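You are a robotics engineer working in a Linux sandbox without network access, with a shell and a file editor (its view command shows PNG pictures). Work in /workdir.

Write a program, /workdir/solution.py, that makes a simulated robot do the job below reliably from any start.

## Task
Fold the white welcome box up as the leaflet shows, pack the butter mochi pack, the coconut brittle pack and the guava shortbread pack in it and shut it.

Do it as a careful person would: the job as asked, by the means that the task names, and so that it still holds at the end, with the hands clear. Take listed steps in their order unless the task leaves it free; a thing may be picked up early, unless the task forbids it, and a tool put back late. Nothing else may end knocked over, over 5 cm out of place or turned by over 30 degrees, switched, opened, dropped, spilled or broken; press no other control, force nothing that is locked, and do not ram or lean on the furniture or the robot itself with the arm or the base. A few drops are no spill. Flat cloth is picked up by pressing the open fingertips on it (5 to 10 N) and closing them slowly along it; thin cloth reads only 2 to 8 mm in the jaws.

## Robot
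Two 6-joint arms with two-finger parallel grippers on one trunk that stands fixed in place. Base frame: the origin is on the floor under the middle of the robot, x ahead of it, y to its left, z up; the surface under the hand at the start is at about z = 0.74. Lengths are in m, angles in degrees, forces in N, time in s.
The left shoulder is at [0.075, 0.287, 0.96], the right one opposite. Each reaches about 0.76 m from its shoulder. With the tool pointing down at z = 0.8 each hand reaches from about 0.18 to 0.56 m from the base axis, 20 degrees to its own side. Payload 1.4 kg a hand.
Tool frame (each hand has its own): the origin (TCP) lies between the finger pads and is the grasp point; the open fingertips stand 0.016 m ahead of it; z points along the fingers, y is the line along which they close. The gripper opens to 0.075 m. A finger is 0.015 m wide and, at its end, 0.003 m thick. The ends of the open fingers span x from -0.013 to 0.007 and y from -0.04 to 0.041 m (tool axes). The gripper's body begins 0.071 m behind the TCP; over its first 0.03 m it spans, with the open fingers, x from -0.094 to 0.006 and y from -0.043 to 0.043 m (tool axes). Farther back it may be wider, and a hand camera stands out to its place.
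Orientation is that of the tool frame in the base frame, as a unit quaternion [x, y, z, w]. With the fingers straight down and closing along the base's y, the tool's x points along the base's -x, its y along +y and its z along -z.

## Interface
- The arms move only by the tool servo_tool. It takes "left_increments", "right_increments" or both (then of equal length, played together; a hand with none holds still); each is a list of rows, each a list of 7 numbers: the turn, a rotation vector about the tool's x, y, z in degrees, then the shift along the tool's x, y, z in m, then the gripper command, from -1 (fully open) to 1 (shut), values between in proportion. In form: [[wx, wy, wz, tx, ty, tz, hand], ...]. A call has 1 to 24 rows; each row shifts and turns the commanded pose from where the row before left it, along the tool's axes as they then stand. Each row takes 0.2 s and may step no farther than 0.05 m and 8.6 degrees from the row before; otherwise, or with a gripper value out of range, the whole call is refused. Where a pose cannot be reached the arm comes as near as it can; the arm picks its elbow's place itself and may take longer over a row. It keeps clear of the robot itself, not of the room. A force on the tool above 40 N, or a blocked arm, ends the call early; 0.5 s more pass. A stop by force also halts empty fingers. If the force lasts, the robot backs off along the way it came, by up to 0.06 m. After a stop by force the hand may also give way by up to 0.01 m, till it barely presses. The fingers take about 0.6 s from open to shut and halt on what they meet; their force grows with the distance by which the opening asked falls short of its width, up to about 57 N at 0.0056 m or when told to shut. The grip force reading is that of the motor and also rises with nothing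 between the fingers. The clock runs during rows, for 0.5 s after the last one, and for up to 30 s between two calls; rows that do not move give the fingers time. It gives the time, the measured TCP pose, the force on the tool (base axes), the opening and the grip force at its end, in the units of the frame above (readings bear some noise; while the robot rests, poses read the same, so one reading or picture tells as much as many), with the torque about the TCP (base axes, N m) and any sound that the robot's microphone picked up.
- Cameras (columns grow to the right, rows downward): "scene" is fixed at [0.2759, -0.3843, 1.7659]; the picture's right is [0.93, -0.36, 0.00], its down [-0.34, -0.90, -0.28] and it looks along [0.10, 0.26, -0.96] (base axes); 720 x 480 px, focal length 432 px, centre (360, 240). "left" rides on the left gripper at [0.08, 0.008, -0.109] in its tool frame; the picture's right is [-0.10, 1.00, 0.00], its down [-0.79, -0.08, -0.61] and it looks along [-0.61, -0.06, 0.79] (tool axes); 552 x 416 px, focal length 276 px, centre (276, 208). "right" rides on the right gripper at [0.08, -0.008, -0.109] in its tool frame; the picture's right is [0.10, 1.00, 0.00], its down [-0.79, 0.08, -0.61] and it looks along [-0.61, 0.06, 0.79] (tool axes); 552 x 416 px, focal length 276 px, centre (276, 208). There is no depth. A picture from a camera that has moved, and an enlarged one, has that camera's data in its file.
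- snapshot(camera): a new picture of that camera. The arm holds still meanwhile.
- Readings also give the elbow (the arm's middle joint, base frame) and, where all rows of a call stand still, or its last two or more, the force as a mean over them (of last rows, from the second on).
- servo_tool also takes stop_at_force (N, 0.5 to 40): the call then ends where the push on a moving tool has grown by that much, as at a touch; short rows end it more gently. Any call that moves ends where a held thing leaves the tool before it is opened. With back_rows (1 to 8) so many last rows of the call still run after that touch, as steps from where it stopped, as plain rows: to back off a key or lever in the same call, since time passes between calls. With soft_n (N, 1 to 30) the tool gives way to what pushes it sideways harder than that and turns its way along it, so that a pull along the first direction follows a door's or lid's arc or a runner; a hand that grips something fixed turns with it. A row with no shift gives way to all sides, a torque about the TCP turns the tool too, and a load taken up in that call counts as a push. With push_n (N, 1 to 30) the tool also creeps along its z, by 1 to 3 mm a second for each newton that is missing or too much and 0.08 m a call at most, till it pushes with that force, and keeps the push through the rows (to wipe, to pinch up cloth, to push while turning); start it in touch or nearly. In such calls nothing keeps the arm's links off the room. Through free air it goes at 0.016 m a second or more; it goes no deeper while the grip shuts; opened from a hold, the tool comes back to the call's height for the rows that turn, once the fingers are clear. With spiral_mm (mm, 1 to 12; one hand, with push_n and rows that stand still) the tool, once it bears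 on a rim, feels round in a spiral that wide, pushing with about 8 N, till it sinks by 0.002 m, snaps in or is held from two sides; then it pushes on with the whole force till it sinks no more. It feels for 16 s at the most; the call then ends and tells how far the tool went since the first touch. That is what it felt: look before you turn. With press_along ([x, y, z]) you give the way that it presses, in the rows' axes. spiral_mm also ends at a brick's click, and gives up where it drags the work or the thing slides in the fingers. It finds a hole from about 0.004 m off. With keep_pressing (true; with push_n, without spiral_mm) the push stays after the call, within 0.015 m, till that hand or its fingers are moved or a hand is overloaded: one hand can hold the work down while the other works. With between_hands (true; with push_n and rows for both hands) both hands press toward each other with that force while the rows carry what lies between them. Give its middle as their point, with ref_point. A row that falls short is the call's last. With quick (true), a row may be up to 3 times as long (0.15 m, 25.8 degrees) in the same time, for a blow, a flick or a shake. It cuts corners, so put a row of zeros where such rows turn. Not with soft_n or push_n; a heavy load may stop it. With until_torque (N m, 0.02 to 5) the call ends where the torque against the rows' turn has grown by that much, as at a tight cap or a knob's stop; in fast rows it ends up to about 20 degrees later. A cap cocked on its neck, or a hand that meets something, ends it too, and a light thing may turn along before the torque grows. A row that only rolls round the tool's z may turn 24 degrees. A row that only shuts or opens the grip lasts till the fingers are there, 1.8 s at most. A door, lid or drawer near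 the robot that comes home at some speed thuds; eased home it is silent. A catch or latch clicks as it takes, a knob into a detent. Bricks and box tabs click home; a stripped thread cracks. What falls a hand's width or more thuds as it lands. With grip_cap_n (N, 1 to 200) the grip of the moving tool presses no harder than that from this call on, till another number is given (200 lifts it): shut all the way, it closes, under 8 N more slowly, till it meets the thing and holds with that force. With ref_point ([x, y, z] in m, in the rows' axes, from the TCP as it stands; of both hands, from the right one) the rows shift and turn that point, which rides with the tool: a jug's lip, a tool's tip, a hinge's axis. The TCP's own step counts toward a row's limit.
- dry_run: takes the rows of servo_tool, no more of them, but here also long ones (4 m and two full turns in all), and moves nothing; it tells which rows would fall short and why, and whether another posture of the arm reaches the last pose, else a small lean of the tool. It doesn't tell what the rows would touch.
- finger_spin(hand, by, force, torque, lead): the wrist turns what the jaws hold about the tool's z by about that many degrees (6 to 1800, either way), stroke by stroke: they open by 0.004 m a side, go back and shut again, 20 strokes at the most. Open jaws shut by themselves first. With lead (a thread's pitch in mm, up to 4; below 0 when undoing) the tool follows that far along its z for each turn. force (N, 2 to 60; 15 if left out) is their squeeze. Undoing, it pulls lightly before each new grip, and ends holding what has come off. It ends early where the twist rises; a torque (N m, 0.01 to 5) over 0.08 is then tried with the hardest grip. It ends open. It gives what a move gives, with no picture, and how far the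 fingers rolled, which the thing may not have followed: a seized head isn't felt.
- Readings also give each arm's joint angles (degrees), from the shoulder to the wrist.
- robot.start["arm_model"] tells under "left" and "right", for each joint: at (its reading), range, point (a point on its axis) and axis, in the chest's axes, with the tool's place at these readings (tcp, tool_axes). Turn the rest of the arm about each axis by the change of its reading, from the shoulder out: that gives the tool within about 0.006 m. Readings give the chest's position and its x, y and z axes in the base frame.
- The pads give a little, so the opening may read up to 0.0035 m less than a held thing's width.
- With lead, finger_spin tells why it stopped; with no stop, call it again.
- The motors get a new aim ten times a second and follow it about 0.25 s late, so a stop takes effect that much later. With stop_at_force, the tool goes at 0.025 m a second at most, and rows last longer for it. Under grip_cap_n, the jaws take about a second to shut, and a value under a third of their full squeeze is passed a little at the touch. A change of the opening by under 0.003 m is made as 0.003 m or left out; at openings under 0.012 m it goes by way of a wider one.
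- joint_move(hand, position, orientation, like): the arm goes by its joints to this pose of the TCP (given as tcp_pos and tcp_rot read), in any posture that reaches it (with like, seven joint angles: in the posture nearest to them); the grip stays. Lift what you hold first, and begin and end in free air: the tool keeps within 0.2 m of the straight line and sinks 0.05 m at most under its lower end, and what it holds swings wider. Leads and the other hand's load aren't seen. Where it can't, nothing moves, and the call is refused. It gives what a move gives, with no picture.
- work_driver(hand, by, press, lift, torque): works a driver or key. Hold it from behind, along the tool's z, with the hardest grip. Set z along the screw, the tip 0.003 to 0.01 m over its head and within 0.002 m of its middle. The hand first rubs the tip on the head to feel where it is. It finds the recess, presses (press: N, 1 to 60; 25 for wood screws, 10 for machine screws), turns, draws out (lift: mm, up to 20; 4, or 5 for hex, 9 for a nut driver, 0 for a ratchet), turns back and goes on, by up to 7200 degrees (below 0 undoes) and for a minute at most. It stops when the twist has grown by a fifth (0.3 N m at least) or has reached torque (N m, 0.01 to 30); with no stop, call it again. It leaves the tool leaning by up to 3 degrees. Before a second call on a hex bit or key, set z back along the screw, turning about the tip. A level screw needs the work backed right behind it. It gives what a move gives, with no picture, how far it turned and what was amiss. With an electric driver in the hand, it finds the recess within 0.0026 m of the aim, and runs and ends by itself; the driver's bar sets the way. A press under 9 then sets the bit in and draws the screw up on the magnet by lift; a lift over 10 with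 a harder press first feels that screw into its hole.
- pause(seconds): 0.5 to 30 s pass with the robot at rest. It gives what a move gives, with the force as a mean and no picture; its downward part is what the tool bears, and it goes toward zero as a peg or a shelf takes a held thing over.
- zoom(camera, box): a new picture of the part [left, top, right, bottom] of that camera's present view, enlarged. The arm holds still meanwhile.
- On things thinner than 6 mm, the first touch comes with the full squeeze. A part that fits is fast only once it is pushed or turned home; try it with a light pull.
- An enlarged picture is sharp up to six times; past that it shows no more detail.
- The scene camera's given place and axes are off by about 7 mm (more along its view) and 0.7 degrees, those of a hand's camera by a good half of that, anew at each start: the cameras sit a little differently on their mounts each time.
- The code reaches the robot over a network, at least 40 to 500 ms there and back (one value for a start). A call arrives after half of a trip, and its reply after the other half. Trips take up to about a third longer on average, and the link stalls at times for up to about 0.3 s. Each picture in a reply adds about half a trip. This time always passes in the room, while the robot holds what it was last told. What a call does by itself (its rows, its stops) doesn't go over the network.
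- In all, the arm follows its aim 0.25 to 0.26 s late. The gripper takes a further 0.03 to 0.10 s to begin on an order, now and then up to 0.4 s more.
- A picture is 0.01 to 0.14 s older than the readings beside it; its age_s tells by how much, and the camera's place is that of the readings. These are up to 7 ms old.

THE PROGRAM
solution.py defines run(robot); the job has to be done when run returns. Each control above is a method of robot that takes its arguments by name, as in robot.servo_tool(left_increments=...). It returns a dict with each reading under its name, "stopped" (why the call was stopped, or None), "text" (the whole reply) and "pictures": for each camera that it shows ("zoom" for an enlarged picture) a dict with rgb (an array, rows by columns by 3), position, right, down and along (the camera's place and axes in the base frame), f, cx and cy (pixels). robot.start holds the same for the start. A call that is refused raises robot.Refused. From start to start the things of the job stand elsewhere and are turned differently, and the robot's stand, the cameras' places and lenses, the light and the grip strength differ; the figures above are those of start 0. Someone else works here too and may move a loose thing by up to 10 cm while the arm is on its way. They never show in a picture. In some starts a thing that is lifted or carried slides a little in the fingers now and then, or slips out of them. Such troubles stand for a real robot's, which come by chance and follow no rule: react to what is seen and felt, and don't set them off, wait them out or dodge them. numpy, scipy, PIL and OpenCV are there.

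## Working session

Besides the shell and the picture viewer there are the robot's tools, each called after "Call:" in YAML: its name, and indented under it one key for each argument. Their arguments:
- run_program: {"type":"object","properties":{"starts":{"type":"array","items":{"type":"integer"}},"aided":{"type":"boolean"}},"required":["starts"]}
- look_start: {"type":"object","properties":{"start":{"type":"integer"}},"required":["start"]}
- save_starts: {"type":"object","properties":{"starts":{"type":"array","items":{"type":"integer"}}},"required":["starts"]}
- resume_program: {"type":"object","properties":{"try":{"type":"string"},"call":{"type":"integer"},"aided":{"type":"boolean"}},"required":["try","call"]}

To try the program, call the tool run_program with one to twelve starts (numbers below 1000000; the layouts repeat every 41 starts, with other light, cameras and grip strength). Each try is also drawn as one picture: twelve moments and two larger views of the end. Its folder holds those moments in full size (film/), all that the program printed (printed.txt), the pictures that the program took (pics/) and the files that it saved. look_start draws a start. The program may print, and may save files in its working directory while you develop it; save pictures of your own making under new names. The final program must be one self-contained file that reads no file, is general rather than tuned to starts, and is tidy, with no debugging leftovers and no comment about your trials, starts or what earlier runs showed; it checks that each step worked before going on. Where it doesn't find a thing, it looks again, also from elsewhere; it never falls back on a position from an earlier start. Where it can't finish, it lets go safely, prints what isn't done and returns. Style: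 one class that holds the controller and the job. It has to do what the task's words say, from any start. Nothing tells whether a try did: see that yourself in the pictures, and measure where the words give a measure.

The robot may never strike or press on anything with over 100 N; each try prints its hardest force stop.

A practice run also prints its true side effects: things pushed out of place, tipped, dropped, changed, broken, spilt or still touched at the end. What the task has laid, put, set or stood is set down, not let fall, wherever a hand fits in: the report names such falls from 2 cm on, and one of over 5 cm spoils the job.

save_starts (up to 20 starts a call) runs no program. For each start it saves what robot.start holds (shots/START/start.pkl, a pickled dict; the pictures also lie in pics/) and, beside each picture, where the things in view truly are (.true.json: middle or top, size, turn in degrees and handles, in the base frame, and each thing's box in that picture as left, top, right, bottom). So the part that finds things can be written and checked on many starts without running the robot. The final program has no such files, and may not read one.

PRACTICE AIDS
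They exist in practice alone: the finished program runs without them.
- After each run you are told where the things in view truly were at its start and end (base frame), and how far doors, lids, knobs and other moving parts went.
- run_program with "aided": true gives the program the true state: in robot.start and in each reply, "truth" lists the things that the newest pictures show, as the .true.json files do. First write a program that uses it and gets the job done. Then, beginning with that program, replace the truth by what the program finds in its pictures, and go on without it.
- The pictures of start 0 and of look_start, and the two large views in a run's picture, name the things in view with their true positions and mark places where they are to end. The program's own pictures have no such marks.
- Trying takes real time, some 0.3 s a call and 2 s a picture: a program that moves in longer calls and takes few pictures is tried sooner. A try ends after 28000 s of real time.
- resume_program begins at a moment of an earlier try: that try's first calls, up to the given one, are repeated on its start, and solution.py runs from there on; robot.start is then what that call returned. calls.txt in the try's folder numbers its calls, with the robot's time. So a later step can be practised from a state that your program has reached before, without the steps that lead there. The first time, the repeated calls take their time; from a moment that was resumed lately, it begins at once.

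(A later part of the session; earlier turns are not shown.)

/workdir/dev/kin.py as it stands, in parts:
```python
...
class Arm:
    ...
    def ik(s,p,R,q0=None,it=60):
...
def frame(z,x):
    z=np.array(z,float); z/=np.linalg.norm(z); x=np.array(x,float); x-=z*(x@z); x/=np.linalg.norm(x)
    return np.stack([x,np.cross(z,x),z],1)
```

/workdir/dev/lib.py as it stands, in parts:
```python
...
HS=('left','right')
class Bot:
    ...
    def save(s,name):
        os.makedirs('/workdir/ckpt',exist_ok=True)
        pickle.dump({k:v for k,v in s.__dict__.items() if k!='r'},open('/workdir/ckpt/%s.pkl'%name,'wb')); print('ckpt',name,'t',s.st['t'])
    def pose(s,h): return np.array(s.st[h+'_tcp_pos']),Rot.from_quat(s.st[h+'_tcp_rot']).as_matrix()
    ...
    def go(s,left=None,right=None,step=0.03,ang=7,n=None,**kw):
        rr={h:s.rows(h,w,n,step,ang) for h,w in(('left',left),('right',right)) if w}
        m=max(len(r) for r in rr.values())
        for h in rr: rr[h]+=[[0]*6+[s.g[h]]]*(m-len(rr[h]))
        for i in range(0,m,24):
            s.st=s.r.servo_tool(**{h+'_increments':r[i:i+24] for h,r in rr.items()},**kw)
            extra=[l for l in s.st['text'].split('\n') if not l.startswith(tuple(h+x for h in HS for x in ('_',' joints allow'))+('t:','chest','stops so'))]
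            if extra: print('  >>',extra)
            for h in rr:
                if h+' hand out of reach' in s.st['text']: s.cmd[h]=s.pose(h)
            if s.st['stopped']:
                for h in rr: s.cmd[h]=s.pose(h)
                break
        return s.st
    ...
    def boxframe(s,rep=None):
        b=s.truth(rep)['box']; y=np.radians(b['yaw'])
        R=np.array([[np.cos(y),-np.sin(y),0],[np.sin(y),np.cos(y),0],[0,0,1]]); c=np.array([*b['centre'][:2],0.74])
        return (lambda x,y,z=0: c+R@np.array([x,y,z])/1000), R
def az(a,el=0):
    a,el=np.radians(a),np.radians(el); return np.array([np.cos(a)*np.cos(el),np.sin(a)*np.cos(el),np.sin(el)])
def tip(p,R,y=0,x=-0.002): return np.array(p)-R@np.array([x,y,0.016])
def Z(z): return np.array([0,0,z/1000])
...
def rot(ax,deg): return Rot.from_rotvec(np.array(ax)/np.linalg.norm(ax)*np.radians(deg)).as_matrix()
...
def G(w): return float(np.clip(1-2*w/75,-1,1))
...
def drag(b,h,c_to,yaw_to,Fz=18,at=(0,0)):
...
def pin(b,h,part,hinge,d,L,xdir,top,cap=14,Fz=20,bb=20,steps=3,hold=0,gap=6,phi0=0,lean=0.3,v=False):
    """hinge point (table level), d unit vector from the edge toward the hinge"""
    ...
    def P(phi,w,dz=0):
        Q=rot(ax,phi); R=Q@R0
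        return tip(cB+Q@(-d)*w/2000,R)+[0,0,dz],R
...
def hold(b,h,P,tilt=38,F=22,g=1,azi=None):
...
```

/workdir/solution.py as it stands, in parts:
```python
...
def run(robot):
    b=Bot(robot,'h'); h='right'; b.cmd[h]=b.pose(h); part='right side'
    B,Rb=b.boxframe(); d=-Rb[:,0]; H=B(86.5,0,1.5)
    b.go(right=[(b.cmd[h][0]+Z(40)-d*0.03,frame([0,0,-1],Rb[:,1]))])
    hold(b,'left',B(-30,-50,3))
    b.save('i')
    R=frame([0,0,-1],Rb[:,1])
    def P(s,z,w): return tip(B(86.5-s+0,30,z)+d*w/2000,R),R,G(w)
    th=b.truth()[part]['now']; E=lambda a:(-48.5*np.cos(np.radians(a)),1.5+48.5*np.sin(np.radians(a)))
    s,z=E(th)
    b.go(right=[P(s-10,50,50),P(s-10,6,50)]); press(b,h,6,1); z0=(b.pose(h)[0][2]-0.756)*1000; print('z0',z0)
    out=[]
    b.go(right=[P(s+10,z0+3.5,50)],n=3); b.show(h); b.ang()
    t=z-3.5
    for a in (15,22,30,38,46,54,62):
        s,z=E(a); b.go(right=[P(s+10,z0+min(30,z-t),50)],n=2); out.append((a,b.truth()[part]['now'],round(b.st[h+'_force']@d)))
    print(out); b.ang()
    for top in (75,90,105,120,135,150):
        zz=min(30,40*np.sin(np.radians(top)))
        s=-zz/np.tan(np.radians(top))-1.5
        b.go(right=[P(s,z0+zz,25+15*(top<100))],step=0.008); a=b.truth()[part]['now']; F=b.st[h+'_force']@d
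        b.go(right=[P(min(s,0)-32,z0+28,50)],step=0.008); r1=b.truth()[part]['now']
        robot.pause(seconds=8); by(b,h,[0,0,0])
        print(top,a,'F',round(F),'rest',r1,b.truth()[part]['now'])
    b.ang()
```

Call:
resume_program:
  try: "runs/023_start5"
  call: 33
  aided: true

```text
start 5: the program ran to its end; ended at 143 s after 60 calls; force stops 0; side effects: none; picture: runs/024_start5/film.png
truly, at the start (base frame, m): white welcome box middle [0.519, -0.19, 0.741], turned 170.0 degrees; butter mochi pack middle [0.431, 0.134, 0.751], turned 91.0 degrees; white welcome box inside top [0.519, -0.191, 0.743], turned 170.0 degrees; coconut brittle pack middle [0.577, 0.183, 0.749], turned -99.0 degrees; guava shortbread pack middle [0.583, 0.083, 0.75], turned -98.0 degrees; white welcome box right side middle [0.41, -0.171, 0.741], turned to 0.0 degrees (shut 90.0, open 0.0); white welcome box right front ear middle [0.43, -0.056, 0.741], turned to -0.0 degrees (shut 90.0, open 0.0); white welcome box inner wall middle [0.547, -0.022, 0.741], turned to 0.0 degrees (shut 90.0, open 0.0); white welcome box right back ear middle [0.391, -0.285, 0.741], turned to 0.0 degrees (shut 90.0, open 0.0); white welcome box wall top middle [0.543, -0.049, 0.741], turned to -0.0 degrees (shut 90.0, open 0.0); white welcome box front wall middle [0.538, -0.076, 0.741], turned to -0.0 degrees (shut 90.0, open 0.0); white welcome box back wall middle [0.5, -0.304, 0.741], turned to -0.0 degrees (shut 90.0, open 0.0); white welcome box right lid wing middle [0.382, -0.399, 0.741], turned to 0.0 degrees (shut 90.0, open 0.0); white welcome box left front ear middle [0.648, -0.092, 0.741], turned to -0.0 degrees (shut 90.0, open 0.0)
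truly, at the end (base frame, m): white welcome box middle [0.48, -0.192, 0.742], turned 175.0 degrees; butter mochi pack middle [0.431, 0.134, 0.751], turned 91.0 degrees; white welcome box inside top [0.48, -0.193, 0.743], turned 175.0 degrees; coconut brittle pack middle [0.577, 0.183, 0.749], turned -99.0 degrees; guava shortbread pack middle [0.583, 0.083, 0.75], turned -98.0 degrees; white welcome box right side middle [0.37, -0.182, 0.745], turned to 8.0 degrees (shut 90.0, open 0.0); white welcome box right back ear middle [0.36, -0.297, 0.745], turned to 0.0 degrees (shut 90.0, open 0.0); white welcome box right front ear middle [0.38, -0.065, 0.745], turned to 0.1 degrees (shut 90.0, open 0.0); white welcome box wall top middle [0.492, -0.049, 0.742], turned to 0.0 degrees (shut 90.0, open 0.0); white welcome box inner wall middle [0.495, -0.022, 0.741], turned to 0.0 degrees (shut 90.0, open 0.0); white welcome box front wall middle [0.49, -0.076, 0.742], turned to -0.0 degrees (shut 90.0, open 0.0); white welcome box back wall middle [0.47, -0.307, 0.742], turned to -0.0 degrees (shut 90.0, open 0.0); white welcome box left front ear middle [0.6, -0.084, 0.742], turned to 0.1 degrees (shut 90.0, open 0.0); white welcome box right lid wing middle [0.36, -0.412, 0.742], turned to 0.0 degrees (shut 90.0, open 0.0); white welcome box lid middle [0.46, -0.417, 0.741], turned to 0.0 degrees (shut 90.0, open 0.0); white welcome box left side middle [0.59, -0.201, 0.742], turned to 0.0 degrees (shut 90.0, open 0.0)
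truly, parts that move: white welcome box right side turns from 90 (shut) to 0 (open) degrees: 0 at the start, 0 to 25.1 on the way, 8 at the end; white welcome box right front ear turns from 90 (shut) to 0 (open) degrees: -0 at the start, -0 to 0.1 on the way, 0.1 at the end; white welcome box inner wall turns from 90 (shut) to 0 (open) degrees: 0 at the start, 0 to 0 on the way, 0 at the end; white welcome box right back ear turns from 90 (shut) to 0 (open) degrees: 0 at the start, 0 to 0 on the way, 0 at the end; white welcome box wall top turns from 90 (shut) to 0 (open) degrees: -0 at the start, -0 to -0 on the way, 0 at the end; white welcome box front wall turns from 90 (shut) to 0 (open) degrees: -0 at the start, -0 to -0 on the way, -0 at the end; white welcome box back wall turns from 90 (shut) to 0 (open) degrees: -0 at the start, -0 to -0 on the way, -0 at the end; white welcome box right lid wing turns from 90 (shut) to 0 (open) degrees: 0 at the start, 0 to 0 on the way, 0 at the end
he other arm; short by 0.015 m and 0.0 degrees)']
  >> ['right hand out of reach, approached as far as the arm can: row 1 (row 1: the arm would meet the other arm; short by 0.016 m and 0.0 degrees)']
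  >> ['right hand out of reach, approached as far as the arm can: row 1 (row 1: the arm would meet the other arm; short by 0.018 m and 0.0 degrees)']
[(15, 8.0, -4), (22, 8.0, -2), (30, 8.0, -3), (38, 8.0, -3), (46, 8.0, -2), (54, 8.0, -2), (62, 8.0, -2)]
 t 73.9 box [0.465, -0.19, 0.742] 176.0 0 rs=8
  >> ['right hand out of reach, approached as far as the arm can: row 1 (row 1: the arm would meet the other arm; short by 0.008 m and 0.0 degrees)']
  >> ['right hand out of reach, approached as far as the arm can: row 1 (row 1: the arm would meet the other arm; short by 0.008 m and 0.0 degrees)']
75 8.0 F 0 rest 8.0 8.0
  >> ['right hand out of reach, approached as far as the arm can: row 1 (row 1: the arm would meet the other arm; short by 0.007 m and 0.0 degrees)']
  >> ['right hand out of reach, approached as far as the arm can: row 1 (row 1: the arm would meet the other arm; short by 0.008 m and 0.0 degrees)']
90 8.0 F 0 rest 8.0 8.0
  >> ['right hand out of reach, approached as far as the arm can: row 1 (row 1: the arm would meet the other arm; short by 0.007 m and 0.0 degrees)']
  >> ['right hand out of reach, approached as far as the arm can: row 1 (row 1: the arm would meet the other arm; short by 0.008 m and 0.0 degrees)']
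105 8.0 F 0 rest 8.0 8.0
  >> ['right hand out of reach, approached as far as the arm can: row 1 (row 1: the arm would meet the other arm; short by 0.007 m and 0.0 degrees)']
  >> ['right hand out of reach, approached as far as the arm can: row 1 (row 1: the arm would meet the other arm; short by 0.008 m and 0.0 degrees)']
120 8.0 F -1 rest 8.0 8.0
  >> ['right hand out of reach, approached as far as the arm can: row 1 (row 1: the arm would meet the other arm; short by 0.007 m and 0.0 degrees)']
  >> ['right hand out of reach, approached as far as the arm can: row 1 (row 1: the arm would meet the other arm; short by 0.009 m and 0.0 degrees)']
135 8.0 F 0 rest 8.0 8.0
  >> ['right hand out of reach, approached as far as the arm can: row 1 (row 1: the arm would meet the other arm; short by 0.008 m and 0.0 degrees)']
  >> ['right hand out of reach, approached as far as the arm can: row 1 (row 1: the arm would meet the other arm; short by 0.008 m and 0.0 degrees)']
150 8.0 F 0 rest 8.0 8.0
 t 142.6 box [0.48, -0.192, 0.742] 175.0 0 rs=8
```

View /workdir/runs/024_start5/film.png

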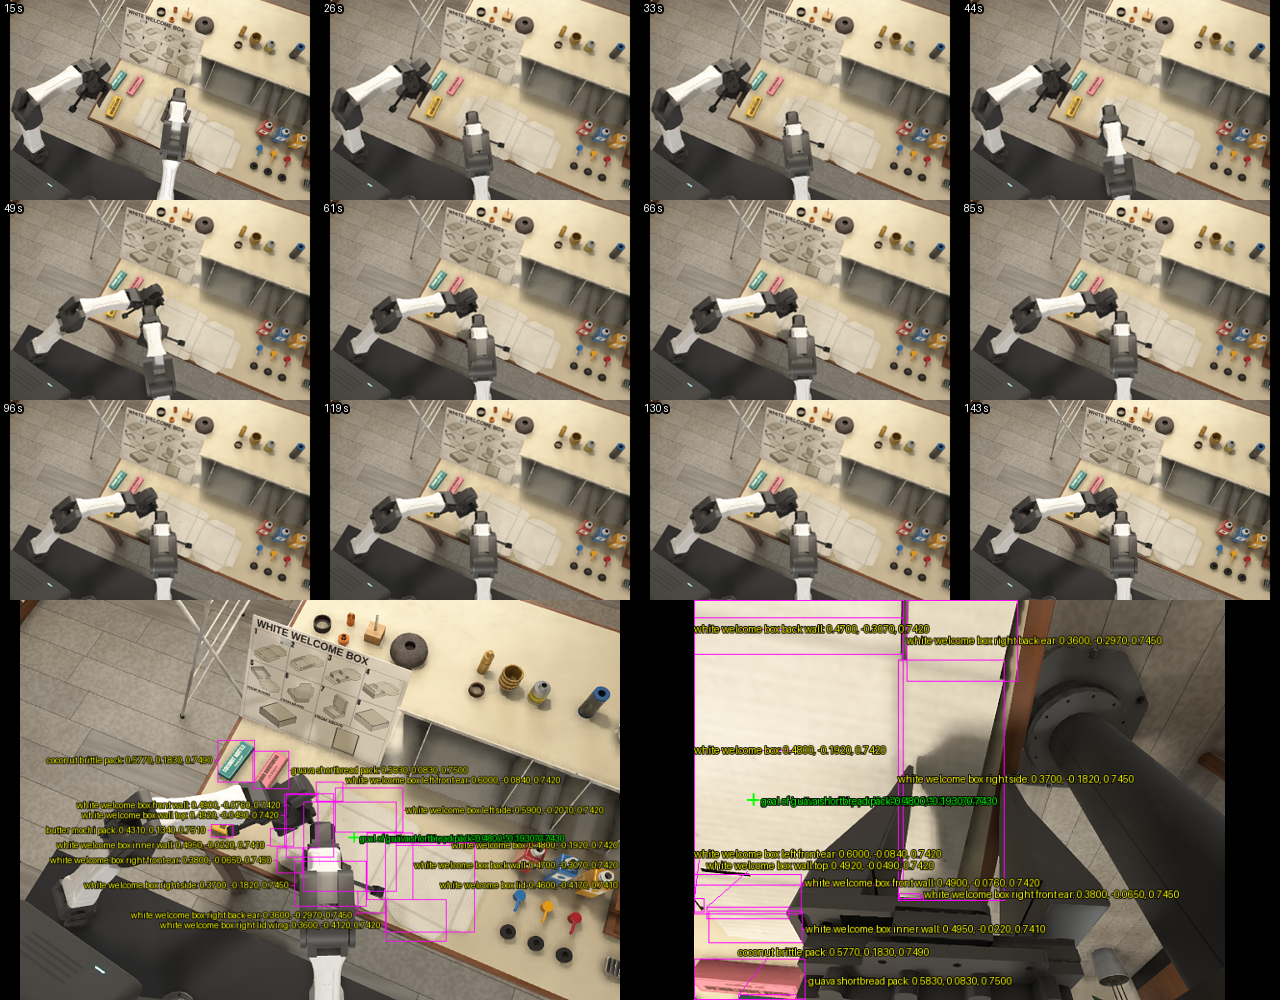

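```bash
cd /workdir && cut -c1-150 runs/024_start5/printed.txt | head -8; awk '$2>50 && $2<60' runs/024_start5/calls.txt
```

```text
  >> ['left hand out of reach, approached as far as the arm can: row 10 (row 10: the arm would meet the other arm; short by 0.007 m and 1.0 degrees)']
no touch
l p [ 0.4344 -0.0485  0.8454] err [ 1.2 -0.8 21.6] [ 0.4  0.  -0.2] F [6.3, -6.8, -1.5] w 0.0
ckpt i t 59.6
z0 1.3999999999999568
r p [ 0.3512 -0.2151  0.7628] err [-4.4 -1.1  1.9] [-0.5  0.2 -0.5] F [-2.9, -0.6, 0.1] w 0.05
 t 68.4 box [0.465, -0.19, 0.742] 176.0 0 rs=8
  >> ['right hand out of reach, approached as far as the arm can: row 1 (row 1: the arm would meet the other arm; short by 0.003 m and 0.0 degrees)']
41 50.8 s servo_tool
42 51.5 s servo_tool
43 52.3 s servo_tool
44 53.1 s servo_tool
45 53.8 s servo_tool
46 54.6 s servo_tool
47 55.4 s servo_tool
48 56.1 s servo_tool
49 56.9 s servo_tool
50 57.7 s servo_tool
51 58.4 s servo_tool
52 59.6 s servo_tool
```

```bash
cd /workdir && python3 - <<'EOF'
s=open('dev/lib.py').read()
s=s.replace("if extra: print('  >>',extra)","if extra and (s.st['stopped'] or extra[0][-60:-36]!=getattr(s,'last','')): print('  >>',extra[0].replace('hand out of reach, approached as far as the arm can','')[:110]); s.last=extra[0][-60:-36]")
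open('dev/lib.py','w').write(s)
s=open('solution.py').read()
s=s.replace("b.go(right=[(b.cmd[h][0]+Z(40)-d*0.03,frame([0,0,-1],Rb[:,1]))])","R=frame(-Z(1000)-0.45*Rb[:,1],Rb[:,1]); b.go(right=[(B(110,120,100),R)])")
s=s.replace("hold(b,'left',B(-30,-50,3))","hold(b,'left',B(-10,-60,3),F=28)")
s=s.replace("    R=frame([0,0,-1],Rb[:,1])\n","")
s=s.replace("tip(B(86.5-s+0,30,z)+d*w/2000,R),R,G(w)","tip(B(86.5-s+0,20,z)+d*w/2000,R,0,0.005),R,G(w)")
s=s.replace("z0=(b.pose(h)[0][2]-0.756)*1000","z0=(b.pose(h)[0][2]-P(0,0,0)[0][2])*1000")
open('solution.py','w').write(s)
EOF
```

```text
(no output)
```

Call:
resume_program:
  try: "runs/023_start5"
  call: 33
  aided: true

```text
start 5: the program ran to its end; ended at 142 s after 48 calls; force stops 0; side effects: wb box is still touched; picture: runs/025_start5/film.png
truly, at the start (base frame, m): white welcome box middle [0.519, -0.19, 0.741], turned 170.0 degrees; butter mochi pack middle [0.431, 0.134, 0.751], turned 91.0 degrees; white welcome box inside top [0.519, -0.191, 0.743], turned 170.0 degrees; coconut brittle pack middle [0.577, 0.183, 0.749], turned -99.0 degrees; guava shortbread pack middle [0.583, 0.083, 0.75], turned -98.0 degrees; white welcome box right side middle [0.41, -0.171, 0.741], turned to 0.0 degrees (shut 90.0, open 0.0); white welcome box right front ear middle [0.43, -0.056, 0.741], turned to -0.0 degrees (shut 90.0, open 0.0); white welcome box inner wall middle [0.547, -0.022, 0.741], turned to 0.0 degrees (shut 90.0, open 0.0); white welcome box right back ear middle [0.391, -0.285, 0.741], turned to 0.0 degrees (shut 90.0, open 0.0); white welcome box wall top middle [0.543, -0.049, 0.741], turned to -0.0 degrees (shut 90.0, open 0.0); white welcome box front wall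 middle [0.538, -0.076, 0.741], turned to -0.0 degrees (shut 90.0, open 0.0); white welcome box back wall middle [0.5, -0.304, 0.741], turned to -0.0 degrees (shut 90.0, open 0.0); white welcome box right lid wing middle [0.382, -0.399, 0.741], turned to 0.0 degrees (shut 90.0, open 0.0); white welcome box left front ear middle [0.648, -0.092, 0.741], turned to -0.0 degrees (shut 90.0, open 0.0)
truly, at the end (base frame, m): white welcome box middle [0.459, -0.191, 0.741], turned 176.0 degrees; butter mochi pack middle [0.431, 0.134, 0.751], turned 91.0 degrees; white welcome box inside top [0.459, -0.192, 0.743], turned 176.0 degrees; coconut brittle pack middle [0.577, 0.183, 0.749], turned -99.0 degrees; guava shortbread pack middle [0.583, 0.083, 0.75], turned -98.0 degrees; white welcome box right side middle [0.349, -0.183, 0.746], turned to 11.1 degrees (shut 90.0, open 0.0); white welcome box front wall middle [0.467, -0.075, 0.742], turned to 0.0 degrees (shut 90.0, open 0.0); white welcome box wall top middle [0.469, -0.048, 0.742], turned to -0.0 degrees (shut 90.0, open 0.0); white welcome box inner wall middle [0.471, -0.021, 0.742], turned to -0.0 degrees (shut 90.0, open 0.0); white welcome box right back ear middle [0.341, -0.298, 0.746], turned to 0.0 degrees (shut 90.0, open 0.0); white welcome box left front ear middle [0.577, -0.081, 0.742], turned to 0.1 degrees (shut 90.0, open 0.0); white welcome box left side middle [0.569, -0.198, 0.742], turned to 0.0 degrees (shut 90.0, open 0.0); white welcome box right front ear middle [0.357, -0.066, 0.746], turned to 0.1 degrees (shut 90.0, open 0.0); white welcome box back wall middle [0.451, -0.306, 0.741], turned to 0.0 degrees (shut 90.0, open 0.0); white welcome box left back ear middle [0.561, -0.313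, 0.742], turned to 0.0 degrees (shut 90.0, open 0.0); white welcome box right lid wing middle [0.342, -0.413, 0.742], turned to 0.0 degrees (shut 90.0, open 0.0)
truly, parts that move: white welcome box right side turns from 90 (shut) to 0 (open) degrees: 0 at the start, 0 to 11.1 on the way, 11.1 at the end; white welcome box right front ear turns from 90 (shut) to 0 (open) degrees: -0 at the start, -0 to 0.1 on the way, 0.1 at the end; white welcome box inner wall turns from 90 (shut) to 0 (open) degrees: 0 at the start, 0 to 0 on the way, -0 at the end; white welcome box right back ear turns from 90 (shut) to 0 (open) degrees: 0 at the start, 0 to 0 on the way, 0 at the end; white welcome box wall top turns from 90 (shut) to 0 (open) degrees: -0 at the start, -0 to -0 on the way, -0 at the end; white welcome box front wall turns from 90 (shut) to 0 (open) degrees: -0 at the start, -0 to -0 on the way, 0 at the end; white welcome box back wall turns from 90 (shut) to 0 (open) degrees: -0 at the start, -0 to -0 on the way, 0 at the end; white welcome box right lid wing turns from 90 (shut) to 0 (open) degrees: 0 at the start, 0 to 0 on the way, 0 at the end
l p [ 0.4663 -0.1206  0.7547] err [ 37.6 -37.1  38. ] [-9.  -8.9  0. ] F [-2.7, 1.3, 24.3] w 0.0
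ckpt i t 52.4
z0 2.2574325305543264
r p [ 0.3483 -0.2039  0.7637] err [-8.   0.1  1.3] [-0.2  1.5 -0.8] F [-3.8, 1.3, -1.6] w 0.05
 t 60.6 box [0.458, -0.19, 0.741] 176.0 0 rs=10
[(15, 11.1, -1), (22, 11.1, 0), (30, 11.1, 1), (38, 11.1, -1), (46, 11.1, 0), (54, 11.1, -3), (62, 11.1, -4)]
 t 67.4 box [0.458, -0.191, 0.741] 176.0 0 rs=11
75 11.1 F -1 rest 11.1 11.1
90 11.1 F -4 rest 11.1 11.1
105 11.1 F -2 rest 11.1 11.1
120 11.1 F -4 rest 11.1 11.1
135 11.1 F -6 rest 11.1 11.1
150 11.1 F -10 rest 11.1 11.1
 t 142.1 box [0.459, -0.191, 0.741] 176.0 0 rs=11
```

```bash
cd /workdir && python3 - <<'EOF'
s=open('solution.py').read()
i=s.index("    b.go(right=[(B(110") if "    b.go(right=[(B(110" in s else s.index("    R=frame(-Z")
j=s.index("    def P(")
s=s[:i]+"    R=frame(-Z(1000)-0.45*Rb[:,1],Rb[:,1])\n"+s[j:]
s=s.replace("Bot(robot,'h'); h='right'; b.cmd[h]=b.pose(h);","Bot(robot,'i'); h='right';")
s=s.replace("P(s+10,z0+3.5,50)","P(s+25,z0+1.5,50)").replace("t=z-3.5","t=z-1.5").replace("P(s+10,z0+min(30,z-t),50)","P(s+(25 if a<45 else 12),z0+min(30,z-t),50)")
s=s.replace("round(b.st[h+'_force']@d))","round(b.st[h+'_force']@d),((b.pose(h)[0]-b.cmd[h][0])*1000).round().tolist())")
open('solution.py','w').write(s)
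EOF
cat solution.py | head -12; awk '$2>52 && $2<53' runs/025_start5/calls.txt
```

```text
import sys; sys.path.insert(0,'/workdir/dev')
from lib import *
def run(robot):
    b=Bot(robot,'i'); h='right'; part='right side'
    B,Rb=b.boxframe(); d=-Rb[:,0]; H=B(86.5,0,1.5)
    R=frame(-Z(1000)-0.45*Rb[:,1],Rb[:,1])
    def P(s,z,w): return tip(B(86.5-s+0,20,z)+d*w/2000,R,0,0.005),R,G(w)
    th=b.truth()[part]['now']; E=lambda a:(-48.5*np.cos(np.radians(a)),1.5+48.5*np.sin(np.radians(a)))
    s,z=E(th)
    b.go(right=[P(s-10,50,50),P(s-10,6,50)]); press(b,h,6,1); z0=(b.pose(h)[0][2]-P(0,0,0)[0][2])*1000; print('z0',z0)
    out=[]
    b.go(right=[P(s+25,z0+1.5,50)],n=3); b.show(h); b.ang()
41 52.4 s servo_tool
```

Call:
resume_program:
  try: "runs/025_start5"
  call: 41
  aided: true

```text
start 5: the program ran to its end; ended at 143 s after 41 calls; force stops 0; side effects: wb box is still touched; picture: runs/026_start5/film.png
truly, at the start (base frame, m): white welcome box middle [0.519, -0.19, 0.741], turned 170.0 degrees; butter mochi pack middle [0.431, 0.134, 0.751], turned 91.0 degrees; white welcome box inside top [0.519, -0.191, 0.743], turned 170.0 degrees; coconut brittle pack middle [0.577, 0.183, 0.749], turned -99.0 degrees; guava shortbread pack middle [0.583, 0.083, 0.75], turned -98.0 degrees; white welcome box right side middle [0.41, -0.171, 0.741], turned to 0.0 degrees (shut 90.0, open 0.0); white welcome box right front ear middle [0.43, -0.056, 0.741], turned to -0.0 degrees (shut 90.0, open 0.0); white welcome box inner wall middle [0.547, -0.022, 0.741], turned to 0.0 degrees (shut 90.0, open 0.0); white welcome box right back ear middle [0.391, -0.285, 0.741], turned to 0.0 degrees (shut 90.0, open 0.0); white welcome box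 wall top middle [0.543, -0.049, 0.741], turned to -0.0 degrees (shut 90.0, open 0.0); white welcome box front wall middle [0.538, -0.076, 0.741], turned to -0.0 degrees (shut 90.0, open 0.0); white welcome box back wall middle [0.5, -0.304, 0.741], turned to -0.0 degrees (shut 90.0, open 0.0); white welcome box right lid wing middle [0.382, -0.399, 0.741], turned to 0.0 degrees (shut 90.0, open 0.0); white welcome box left front ear middle [0.648, -0.092, 0.741], turned to -0.0 degrees (shut 90.0, open 0.0)
truly, at the end (base frame, m): white welcome box middle [0.459, -0.191, 0.741], turned 176.0 degrees; butter mochi pack middle [0.431, 0.134, 0.751], turned 91.0 degrees; white welcome box inside top [0.459, -0.193, 0.743], turned 176.0 degrees; coconut brittle pack middle [0.577, 0.183, 0.749], turned -99.0 degrees; guava shortbread pack middle [0.583, 0.083, 0.75], turned -98.0 degrees; white welcome box right side middle [0.349, -0.184, 0.746], turned to 10.1 degrees (shut 90.0, open 0.0); white welcome box front wall middle [0.467, -0.075, 0.742], turned to 0.0 degrees (shut 90.0, open 0.0); white welcome box wall top middle [0.469, -0.048, 0.742], turned to -0.0 degrees (shut 90.0, open 0.0); white welcome box inner wall middle [0.47, -0.021, 0.742], turned to -0.0 degrees (shut 90.0, open 0.0); white welcome box right back ear middle [0.342, -0.299, 0.746], turned to 0.0 degrees (shut 90.0, open 0.0); white welcome box left front ear middle [0.577, -0.081, 0.742], turned to 0.1 degrees (shut 90.0, open 0.0); white welcome box left side middle [0.57, -0.198, 0.742], turned to 0.0 degrees (shut 90.0, open 0.0); white welcome box right front ear middle [0.357, -0.066, 0.746], turned to 0.1 degrees (shut 90.0, open 0.0); white welcome box back wall middle [0.452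, -0.306, 0.741], turned to 0.0 degrees (shut 90.0, open 0.0); white welcome box left back ear middle [0.562, -0.313, 0.742], turned to 0.0 degrees (shut 90.0, open 0.0); white welcome box right lid wing middle [0.344, -0.413, 0.742], turned to 0.0 degrees (shut 90.0, open 0.0)
truly, parts that move: white welcome box right side turns from 90 (shut) to 0 (open) degrees: 0 at the start, 0 to 18.1 on the way, 10.1 at the end; white welcome box right front ear turns from 90 (shut) to 0 (open) degrees: -0 at the start, -0 to 0.1 on the way, 0.1 at the end; white welcome box inner wall turns from 90 (shut) to 0 (open) degrees: 0 at the start, 0 to 0 on the way, -0 at the end; white welcome box right back ear turns from 90 (shut) to 0 (open) degrees: 0 at the start, 0 to 0 on the way, 0 at the end; white welcome box wall top turns from 90 (shut) to 0 (open) degrees: -0 at the start, -0 to -0 on the way, -0 at the end; white welcome box front wall turns from 90 (shut) to 0 (open) degrees: -0 at the start, -0 to -0 on the way, 0 at the end; white welcome box back wall turns from 90 (shut) to 0 (open) degrees: -0 at the start, -0 to -0 on the way, 0 at the end; white welcome box right lid wing turns from 90 (shut) to 0 (open) degrees: 0 at the start, 0 to 0 on the way, 0 at the end
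z0 1.6574325305542814
r p [ 0.3502 -0.2051  0.7609] err [-22.    1.    1.1] [ 0.2  4.9 -1.1] F [-9.0, 1.1, 4.0] w 0.0504
 t 61.4 box [0.459, -0.191, 0.741] 176.0 0 rs=8
[(15, 10.8, -5, [-22.0, 1.0, -1.0]), (22, 18.1, -2, [-22.0, 1.0, -1.0]), (30, 10.1, 0, [-7.0, 1.0, -0.0]), (38, 10.1, 1, [-2.0, 2.0, 1.0]), (46, 10.1, 4, [-1.0, 0.0, 2.0]), (54, 10.1, -3, [-1.0, 1.0, 2.0]), (62, 10.1, -5, [-1.0, 0.0, 3.0])]
 t 68.2 box [0.459, -0.191, 0.741] 176.0 0 rs=10
75 10.1 F 2 rest 10.1 10.1
90 10.1 F -4 rest 10.1 10.1
105 10.1 F -4 rest 10.1 10.1
120 10.1 F -6 rest 10.1 10.1
135 10.1 F -7 rest 10.1 10.1
150 10.1 F -11 rest 10.1 10.1
 t 142.7 box [0.459, -0.191, 0.741] 176.0 0 rs=10
```

```bash
cd /workdir && cat > solution.py <<'EOF'
import sys; sys.path.insert(0,'/workdir/dev')
from lib import *
def run(robot):
    b=Bot(robot); h='right'
    drag(b,h,(0.39,-0.19),182)
    b.save('h')
    B,Rb=b.boxframe()
    pin(b,h,'left side',B(-86.5,0,0),Rb[:,0],48.5,Rb[:,1],30,cap=14,Fz=32,bb=6,phi0=-2,steps=6)
    for i in range(3):
        B,Rb=b.boxframe()
        pin(b,h,'left side',B(-86.5,0,0),Rb[:,0],48.5,Rb[:,1],55,cap=9,Fz=30,steps=8,hold=1,phi0=0,gap=8,bb=15)
EOF
```

```text
(no output)
```

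Call:
run_program:
  starts: [5]
  aided: true

```text
start 5: the program ran to its end; ended at 136 s after 107 calls; force stops 0; side effects: none; picture: runs/027_start5/film.png
truly, at the start (base frame, m): white welcome box middle [0.519, -0.19, 0.741], turned 170.0 degrees; butter mochi pack middle [0.431, 0.134, 0.751], turned 91.0 degrees; white welcome box inside top [0.519, -0.191, 0.743], turned 170.0 degrees; coconut brittle pack middle [0.577, 0.183, 0.749], turned -99.0 degrees; guava shortbread pack middle [0.583, 0.083, 0.75], turned -98.0 degrees; white welcome box right side middle [0.41, -0.171, 0.741], turned to 0.0 degrees (shut 90.0, open 0.0); white welcome box right front ear middle [0.43, -0.056, 0.741], turned to -0.0 degrees (shut 90.0, open 0.0); white welcome box inner wall middle [0.547, -0.022, 0.741], turned to 0.0 degrees (shut 90.0, open 0.0); white welcome box right back ear middle [0.391, -0.285, 0.741], turned to 0.0 degrees (shut 90.0, open 0.0); white welcome box wall top middle [0.543, -0.049, 0.741], turned to -0.0 degrees (shut 90.0, open 0.0); white welcome box front wall middle [0.538, -0.076, 0.741], turned to -0.0 degrees (shut 90.0, open 0.0); white welcome box back wall middle [0.5, -0.304, 0.741], turned to -0.0 degrees (shut 90.0, open 0.0); white welcome box right lid wing middle [0.382, -0.399, 0.741], turned to 0.0 degrees (shut 90.0, open 0.0); white welcome box left front ear middle [0.648, -0.092, 0.741], turned to -0.0 degrees (shut 90.0, open 0.0)
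truly, at the end (base frame, m): white welcome box middle [0.374, -0.203, 0.742], turned -171.0 degrees; butter mochi pack middle [0.431, 0.134, 0.751], turned 91.0 degrees; white welcome box inside top [0.374, -0.205, 0.743], turned -171.0 degrees; coconut brittle pack middle [0.577, 0.183, 0.749], turned -99.0 degrees; guava shortbread pack middle [0.583, 0.083, 0.75], turned -98.0 degrees; white welcome box left side middle [0.464, -0.188, 0.765], turned to 77.6 degrees (shut 90.0, open 0.0); white welcome box left back ear middle [0.483, -0.302, 0.765], turned to -1.3 degrees (shut 90.0, open 0.0); white welcome box left front ear middle [0.446, -0.072, 0.765], turned to -1.2 degrees (shut 90.0, open 0.0); white welcome box back wall middle [0.392, -0.317, 0.741], turned to -0.0 degrees (shut 90.0, open 0.0); white welcome box front wall middle [0.355, -0.089, 0.742], turned to 0.0 degrees (shut 90.0, open 0.0); white welcome box wall top middle [0.351, -0.062, 0.742], turned to -0.0 degrees (shut 90.0, open 0.0); white welcome box inner wall middle [0.347, -0.035, 0.742], turned to -0.0 degrees (shut 90.0, open 0.0); white welcome box right side middle [0.265, -0.221, 0.742], turned to 0.0 degrees (shut 90.0, open 0.0); white welcome box left lid wing middle [0.51, -0.413, 0.742], turned to 0.0 degrees (shut 90.0, open 0.0); white welcome box right back ear middle [0.283, -0.334, 0.742], turned to 0.1 degrees (shut 90.0, open 0.0); white welcome box right front ear middle [0.246, -0.105, 0.742], turned to -0.0 degrees (shut 90.0, open 0.0)
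truly, parts that move: white welcome box right side turns from 90 (shut) to 0 (open) degrees: 0 at the start, 0 to 0 on the way, 0 at the end; white welcome box right front ear turns from 90 (shut) to 0 (open) degrees: -0 at the start, -0 to -0 on the way, -0 at the end; white welcome box inner wall turns from 90 (shut) to 0 (open) degrees: 0 at the start, 0 to 0 on the way, -0 at the end; white welcome box right back ear turns from 90 (shut) to 0 (open) degrees: 0 at the start, 0 to 0.1 on the way, 0.1 at the end; white welcome box wall top turns from 90 (shut) to 0 (open) degrees: -0 at the start, -0 to -0 on the way, -0 at the end; white welcome box front wall turns from 90 (shut) to 0 (open) degrees: -0 at the start, -0 to 0.2 on the way, 0 at the end; white welcome box back wall turns from 90 (shut) to 0 (open) degrees: -0 at the start, -0.4 to -0 on the way, -0 at the end; white welcome box right lid wing turns from 90 (shut) to 0 (open) degrees: 0 at the start, 0 to 0 on the way, 0 at the end
r p [ 0.5166 -0.1877  0.7566] err [-1.8  3.9 11.3] [ 1.5  0.7 -0.2] F [6.5, 0.4, 16.5] w 0.0749
r p [ 0.4048 -0.185   0.7555] err [42.8 10.2  2.1] [ 2.1 -9.8 -1.4] F [10.5, -1.4, 20.2] w 0.0749
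dragged t 16.1 box [0.429, -0.185, 0.742] 178.0 0 
ckpt h t 16.1
cap 14 b 6 ['T-0.8 w51.4', '3/2:7.2 w51.1 g11 F25,-3', '9/7:13.5 w50.8 g10 F26,-8', '14/12:19.1 w50.8 g8 F25,-9', '19/18:25.2 w50.0 g13 F24,-8', '25/23:30.9 w49.3 g9 F22,-9', '30/29:12.7 w39.9 g0 F19,-9'] rest 12.6
 t 42.0 box [0.42, -0.187, 0.741] 179.0 0 ls=13
cap 9 b 15 ['T-0.7 w59.5', '7/6:23.2 w58.8 g6 F26,-8', '14/13:32.0 w55.6 g9 F24,-7', '21/20:39.8 w52.5 g9 F20,-8', '28/27:40.6 w44.4 g5 F27,-3', '34/33:46.7 w43.0 g20 F20,-9', '41/40:53.3 w43.0 g10 F20,-9', '48/47:59.9 w43.0 g10 F20,-10', '55/53:65.7 w42.7 g9 F22,-5', '55/53:65.7 w42.7 g8 F21,-6'] rest 31.0
 t 71.9 box [0.401, -0.191, 0.742] -179.0 0 ls=31
cap 9 b 15 ['T-0.7 w53.2', '7/4:69.2 w34.3 g2 F26,-6', '14/10:103.9 w12.9 g6 F26,-5', '21/19:112.1 w2.4 g23 F22,-6', '28/27:119.7 w2.4 g23 F19,-9', '34/33:125.4 w2.4 g23 F19,-10', '41/39:129.1 w2.8 g24 F20,-11', '48/45:133.3 w3.8 g9 F24,-8', '55/52:134.4 w8.0 g12 F27,-0', '55/52:134.5 w8.0 g12 F28,-3'] rest 77.5
 t 104.4 box [0.388, -0.197, 0.742] -175.0 0 lbe=-1 lfe=-1 ls=78
cap 9 b 15 ['T-0.3 w14.0', '7/6:102.2 w10.5 g8 F24,-5', '14/13:109.1 w10.1 g6 F22,-8', '21/20:113.1 w2.8 g12 F21,-4', '28/26:118.6 w2.8 g10 F20,-8', '34/33:124.0 w2.4 g10 F19,-9', '41/39:127.9 w3.2 g11 F19,-11', '48/46:130.0 w6.6 g11 F28,-6', '55/53:131.1 w10.9 g10 F25,-7', '55/53:131.1 w10.5 g10 F20,-5'] rest 77.6
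 t 135.6 box [0.374, -0.203, 0.742] -171.0 0 lbe=-1 lfe=-1 ls=78
```

```bash
cd /workdir && cat > dev/reach.py <<'EOF'
import sys; sys.path.insert(0,'/workdir/dev')
from lib import *
st=pickle.load(open('/workdir/shots/5/start.pkl','rb'))
ARM={h:Arm(st['arm_model'][h],np.array(st['chest position'])) for h in HS}
def seed(h,p,R):
    A=ARM[h]; best=None
    for r in (0,1.5,-1.5):
        q0=A.at.copy(); q0[5]+=r; q0=np.clip(q0,A.rng[:,0],A.rng[:,1])
        q,e=A.ik(p,R,q0)
        if best is None or e<best[1]: best=(q,e)
        if e<1e-3: break
    return best
def maxphi(h,H,d,pitch,xs,lo=0):
    ax=np.cross(d,[0,0,-1]); ax=ax if np.cross(ax,-d)[2]>0 else -ax
    x=ax*xs; R0=rot(d,pitch)@frame([0,0,-1],x); q=None; last=None
    for phi in range(lo,75,5):
        Q=rot(ax,phi); R=Q@R0; p=tip(H+Q@(-d)*0.024,R)
        q,e=seed(h,p,R) if q is None else ARM[h].ik(p,R,q)
        if e>1e-3: break
        last=phi
    return last
if __name__=='__main__':
    print(np.degrees(ARM['right'].rng).round().T, np.degrees(ARM['right'].at).round())
    for h in HS:
      for yaw in (0,25,-25):
        print(h,'d azimuth',yaw)
        for x in (0.26,0.30,0.34,0.38):
            print(x,[ [max([maxphi(h,np.array([x,y,0.743]),az(yaw),p,s) or 0 for s in (1,-1)]) for p in (-25,0,25)] for y in (-0.2,-0.12,-0.04)])
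EOF
python3 dev/reach.py
```

```text
[[-148.  -88.    2.  -88.    2. -118.]
 [ 173.  118.  175.   88.  178.  118.]] [40.  9. 89. 82. 90. 40.]
left d azimuth 0
0.26 [[35, 0, 0], [55, 20, 0], [60, 35, 0]]
0.3 [[25, 0, 0], [45, 10, 0], [50, 30, 0]]
0.34 [[15, 0, 0], [35, 0, 0], [45, 25, 0]]
0.38 [[5, 0, 0], [25, 0, 0], [35, 15, 0]]
left d azimuth 25
0.26 [[70, 0, 0], [70, 40, 0], [70, 55, 0]]
0.3 [[70, 0, 0], [70, 20, 0], [70, 50, 0]]
0.34 [[50, 0, 0], [70, 0, 0], [70, 35, 0]]
0.38 [[20, 0, 0], [55, 0, 0], [65, 20, 0]]
left d azimuth -25
0.26 [[15, 0, 0], [30, 15, 0], [45, 30, 15]]
0.3 [[10, 0, 0], [35, 10, 0], [40, 30, 10]]
0.34 [[5, 0, 0], [25, 5, 0], [35, 25, 5]]
0.38 [[5, 0, 0], [20, 10, 0], [25, 20, 0]]
right d azimuth 0
0.26 [[50, 60, 65], [40, 50, 70], [25, 45, 60]]
0.3 [[45, 50, 60], [35, 45, 60], [20, 40, 55]]
0.34 [[40, 45, 50], [30, 40, 55], [15, 35, 50]]
0.38 [[30, 40, 45], [20, 35, 45], [5, 25, 40]]
right d azimuth 25
0.26 [[55, 55, 55], [45, 50, 55], [30, 45, 50]]
0.3 [[50, 50, 50], [40, 45, 50], [25, 40, 45]]
0.34 [[45, 45, 40], [35, 40, 40], [25, 30, 40]]
0.38 [[40, 40, 35], [30, 35, 35], [20, 25, 30]]
right d azimuth -25
0.26 [[50, 65, 70], [45, 60, 70], [30, 60, 70]]
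0.3 [[45, 55, 65], [35, 55, 70], [20, 55, 70]]
0.34 [[35, 50, 60], [25, 50, 65], [5, 45, 70]]
0.38 [[25, 40, 55], [15, 40, 60], [0, 35, 60]]
```

```bash
cd /workdir && cat dev/rect.py | head -40; cat > dev/top.py <<'EOF'
import pickle,json,numpy as np,cv2,sys
def top(c,x0=0.1,x1=0.85,y0=0.45,y1=-0.85,s=0.0035,z=0.74):
    xs=np.arange(x1,x0,-s); ys=np.arange(y0,y1,-s)
    X,Y=np.meshgrid(xs,ys,indexing='ij'); d=np.stack([X,Y,np.full_like(X,z)],-1)-c['position']
    w=d@np.array(c['along']); u=c['cx']+c['f']*(d@np.array(c['right']))/w; v=c['cy']+c['f']*(d@np.array(c['down']))/w
    return cv2.remap(np.array(c['rgb']),(u-.5).astype('f4'),(v-.5).astype('f4'),cv2.INTER_LINEAR)
if __name__=='__main__':
    ims=[]
    for n in range(20):
        st=pickle.load(open(f'/workdir/shots/{n}/start.pkl','rb')); im=top(st['pictures']['scene'])[...,::-1].copy()
        b=[t for t in json.load(open(f'/workdir/shots/{n}/pics/000_scene.true.json'))['things'] if t['name']=='white welcome box']
        cv2.putText(im,'%d %s'%(n,(*b[0]['centre'][:2],b[0]['yaw']) if b else ''),(3,208),0,0.42,(0,255,255),1); ims.append(im)
    cv2.imwrite('/workdir/pics/tops.png',np.vstack([np.hstack(ims[i:i+4]) for i in range(0,20,4)]))
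EOF
python3 dev/top.py
```

```text
import json, numpy as np, cv2, pickle
def proj(c,P):
    d=P-np.array(c['position']); z=d@np.array(c['along'])
    return np.stack([c['cx']+c['f']*(d@np.array(c['right']))/z, c['cy']+c['f']*(d@np.array(c['down']))/z],-1)
ims=[]
for s in range(20):
    d=pickle.load(open(f'shots/{s}/start.pkl','rb')); c=d['pictures']['scene']
    X,Y=np.meshgrid(np.arange(0.9,0.0,-0.004),np.arange(0.5,-0.9,-0.004),indexing='ij')
    uv=proj(c,np.stack([X,Y,0*X+0.74],-1)).astype(np.float32)
    im=cv2.remap(c['rgb'],uv[...,0],uv[...,1],cv2.INTER_LINEAR)
    cv2.line(im,(125,0),(125,225),(0,255,0),1); cv2.line(im,(0,150),(350,150),(0,255,0),1)
    cv2.putText(im,str(s),(5,20),0,0.7,(255,0,0),2)
    ims.append(im)
cv2.imwrite('pics/rect.png',np.vstack([np.hstack(ims[i:i+4]) for i in range(0,20,4)])[...,::-1])
```

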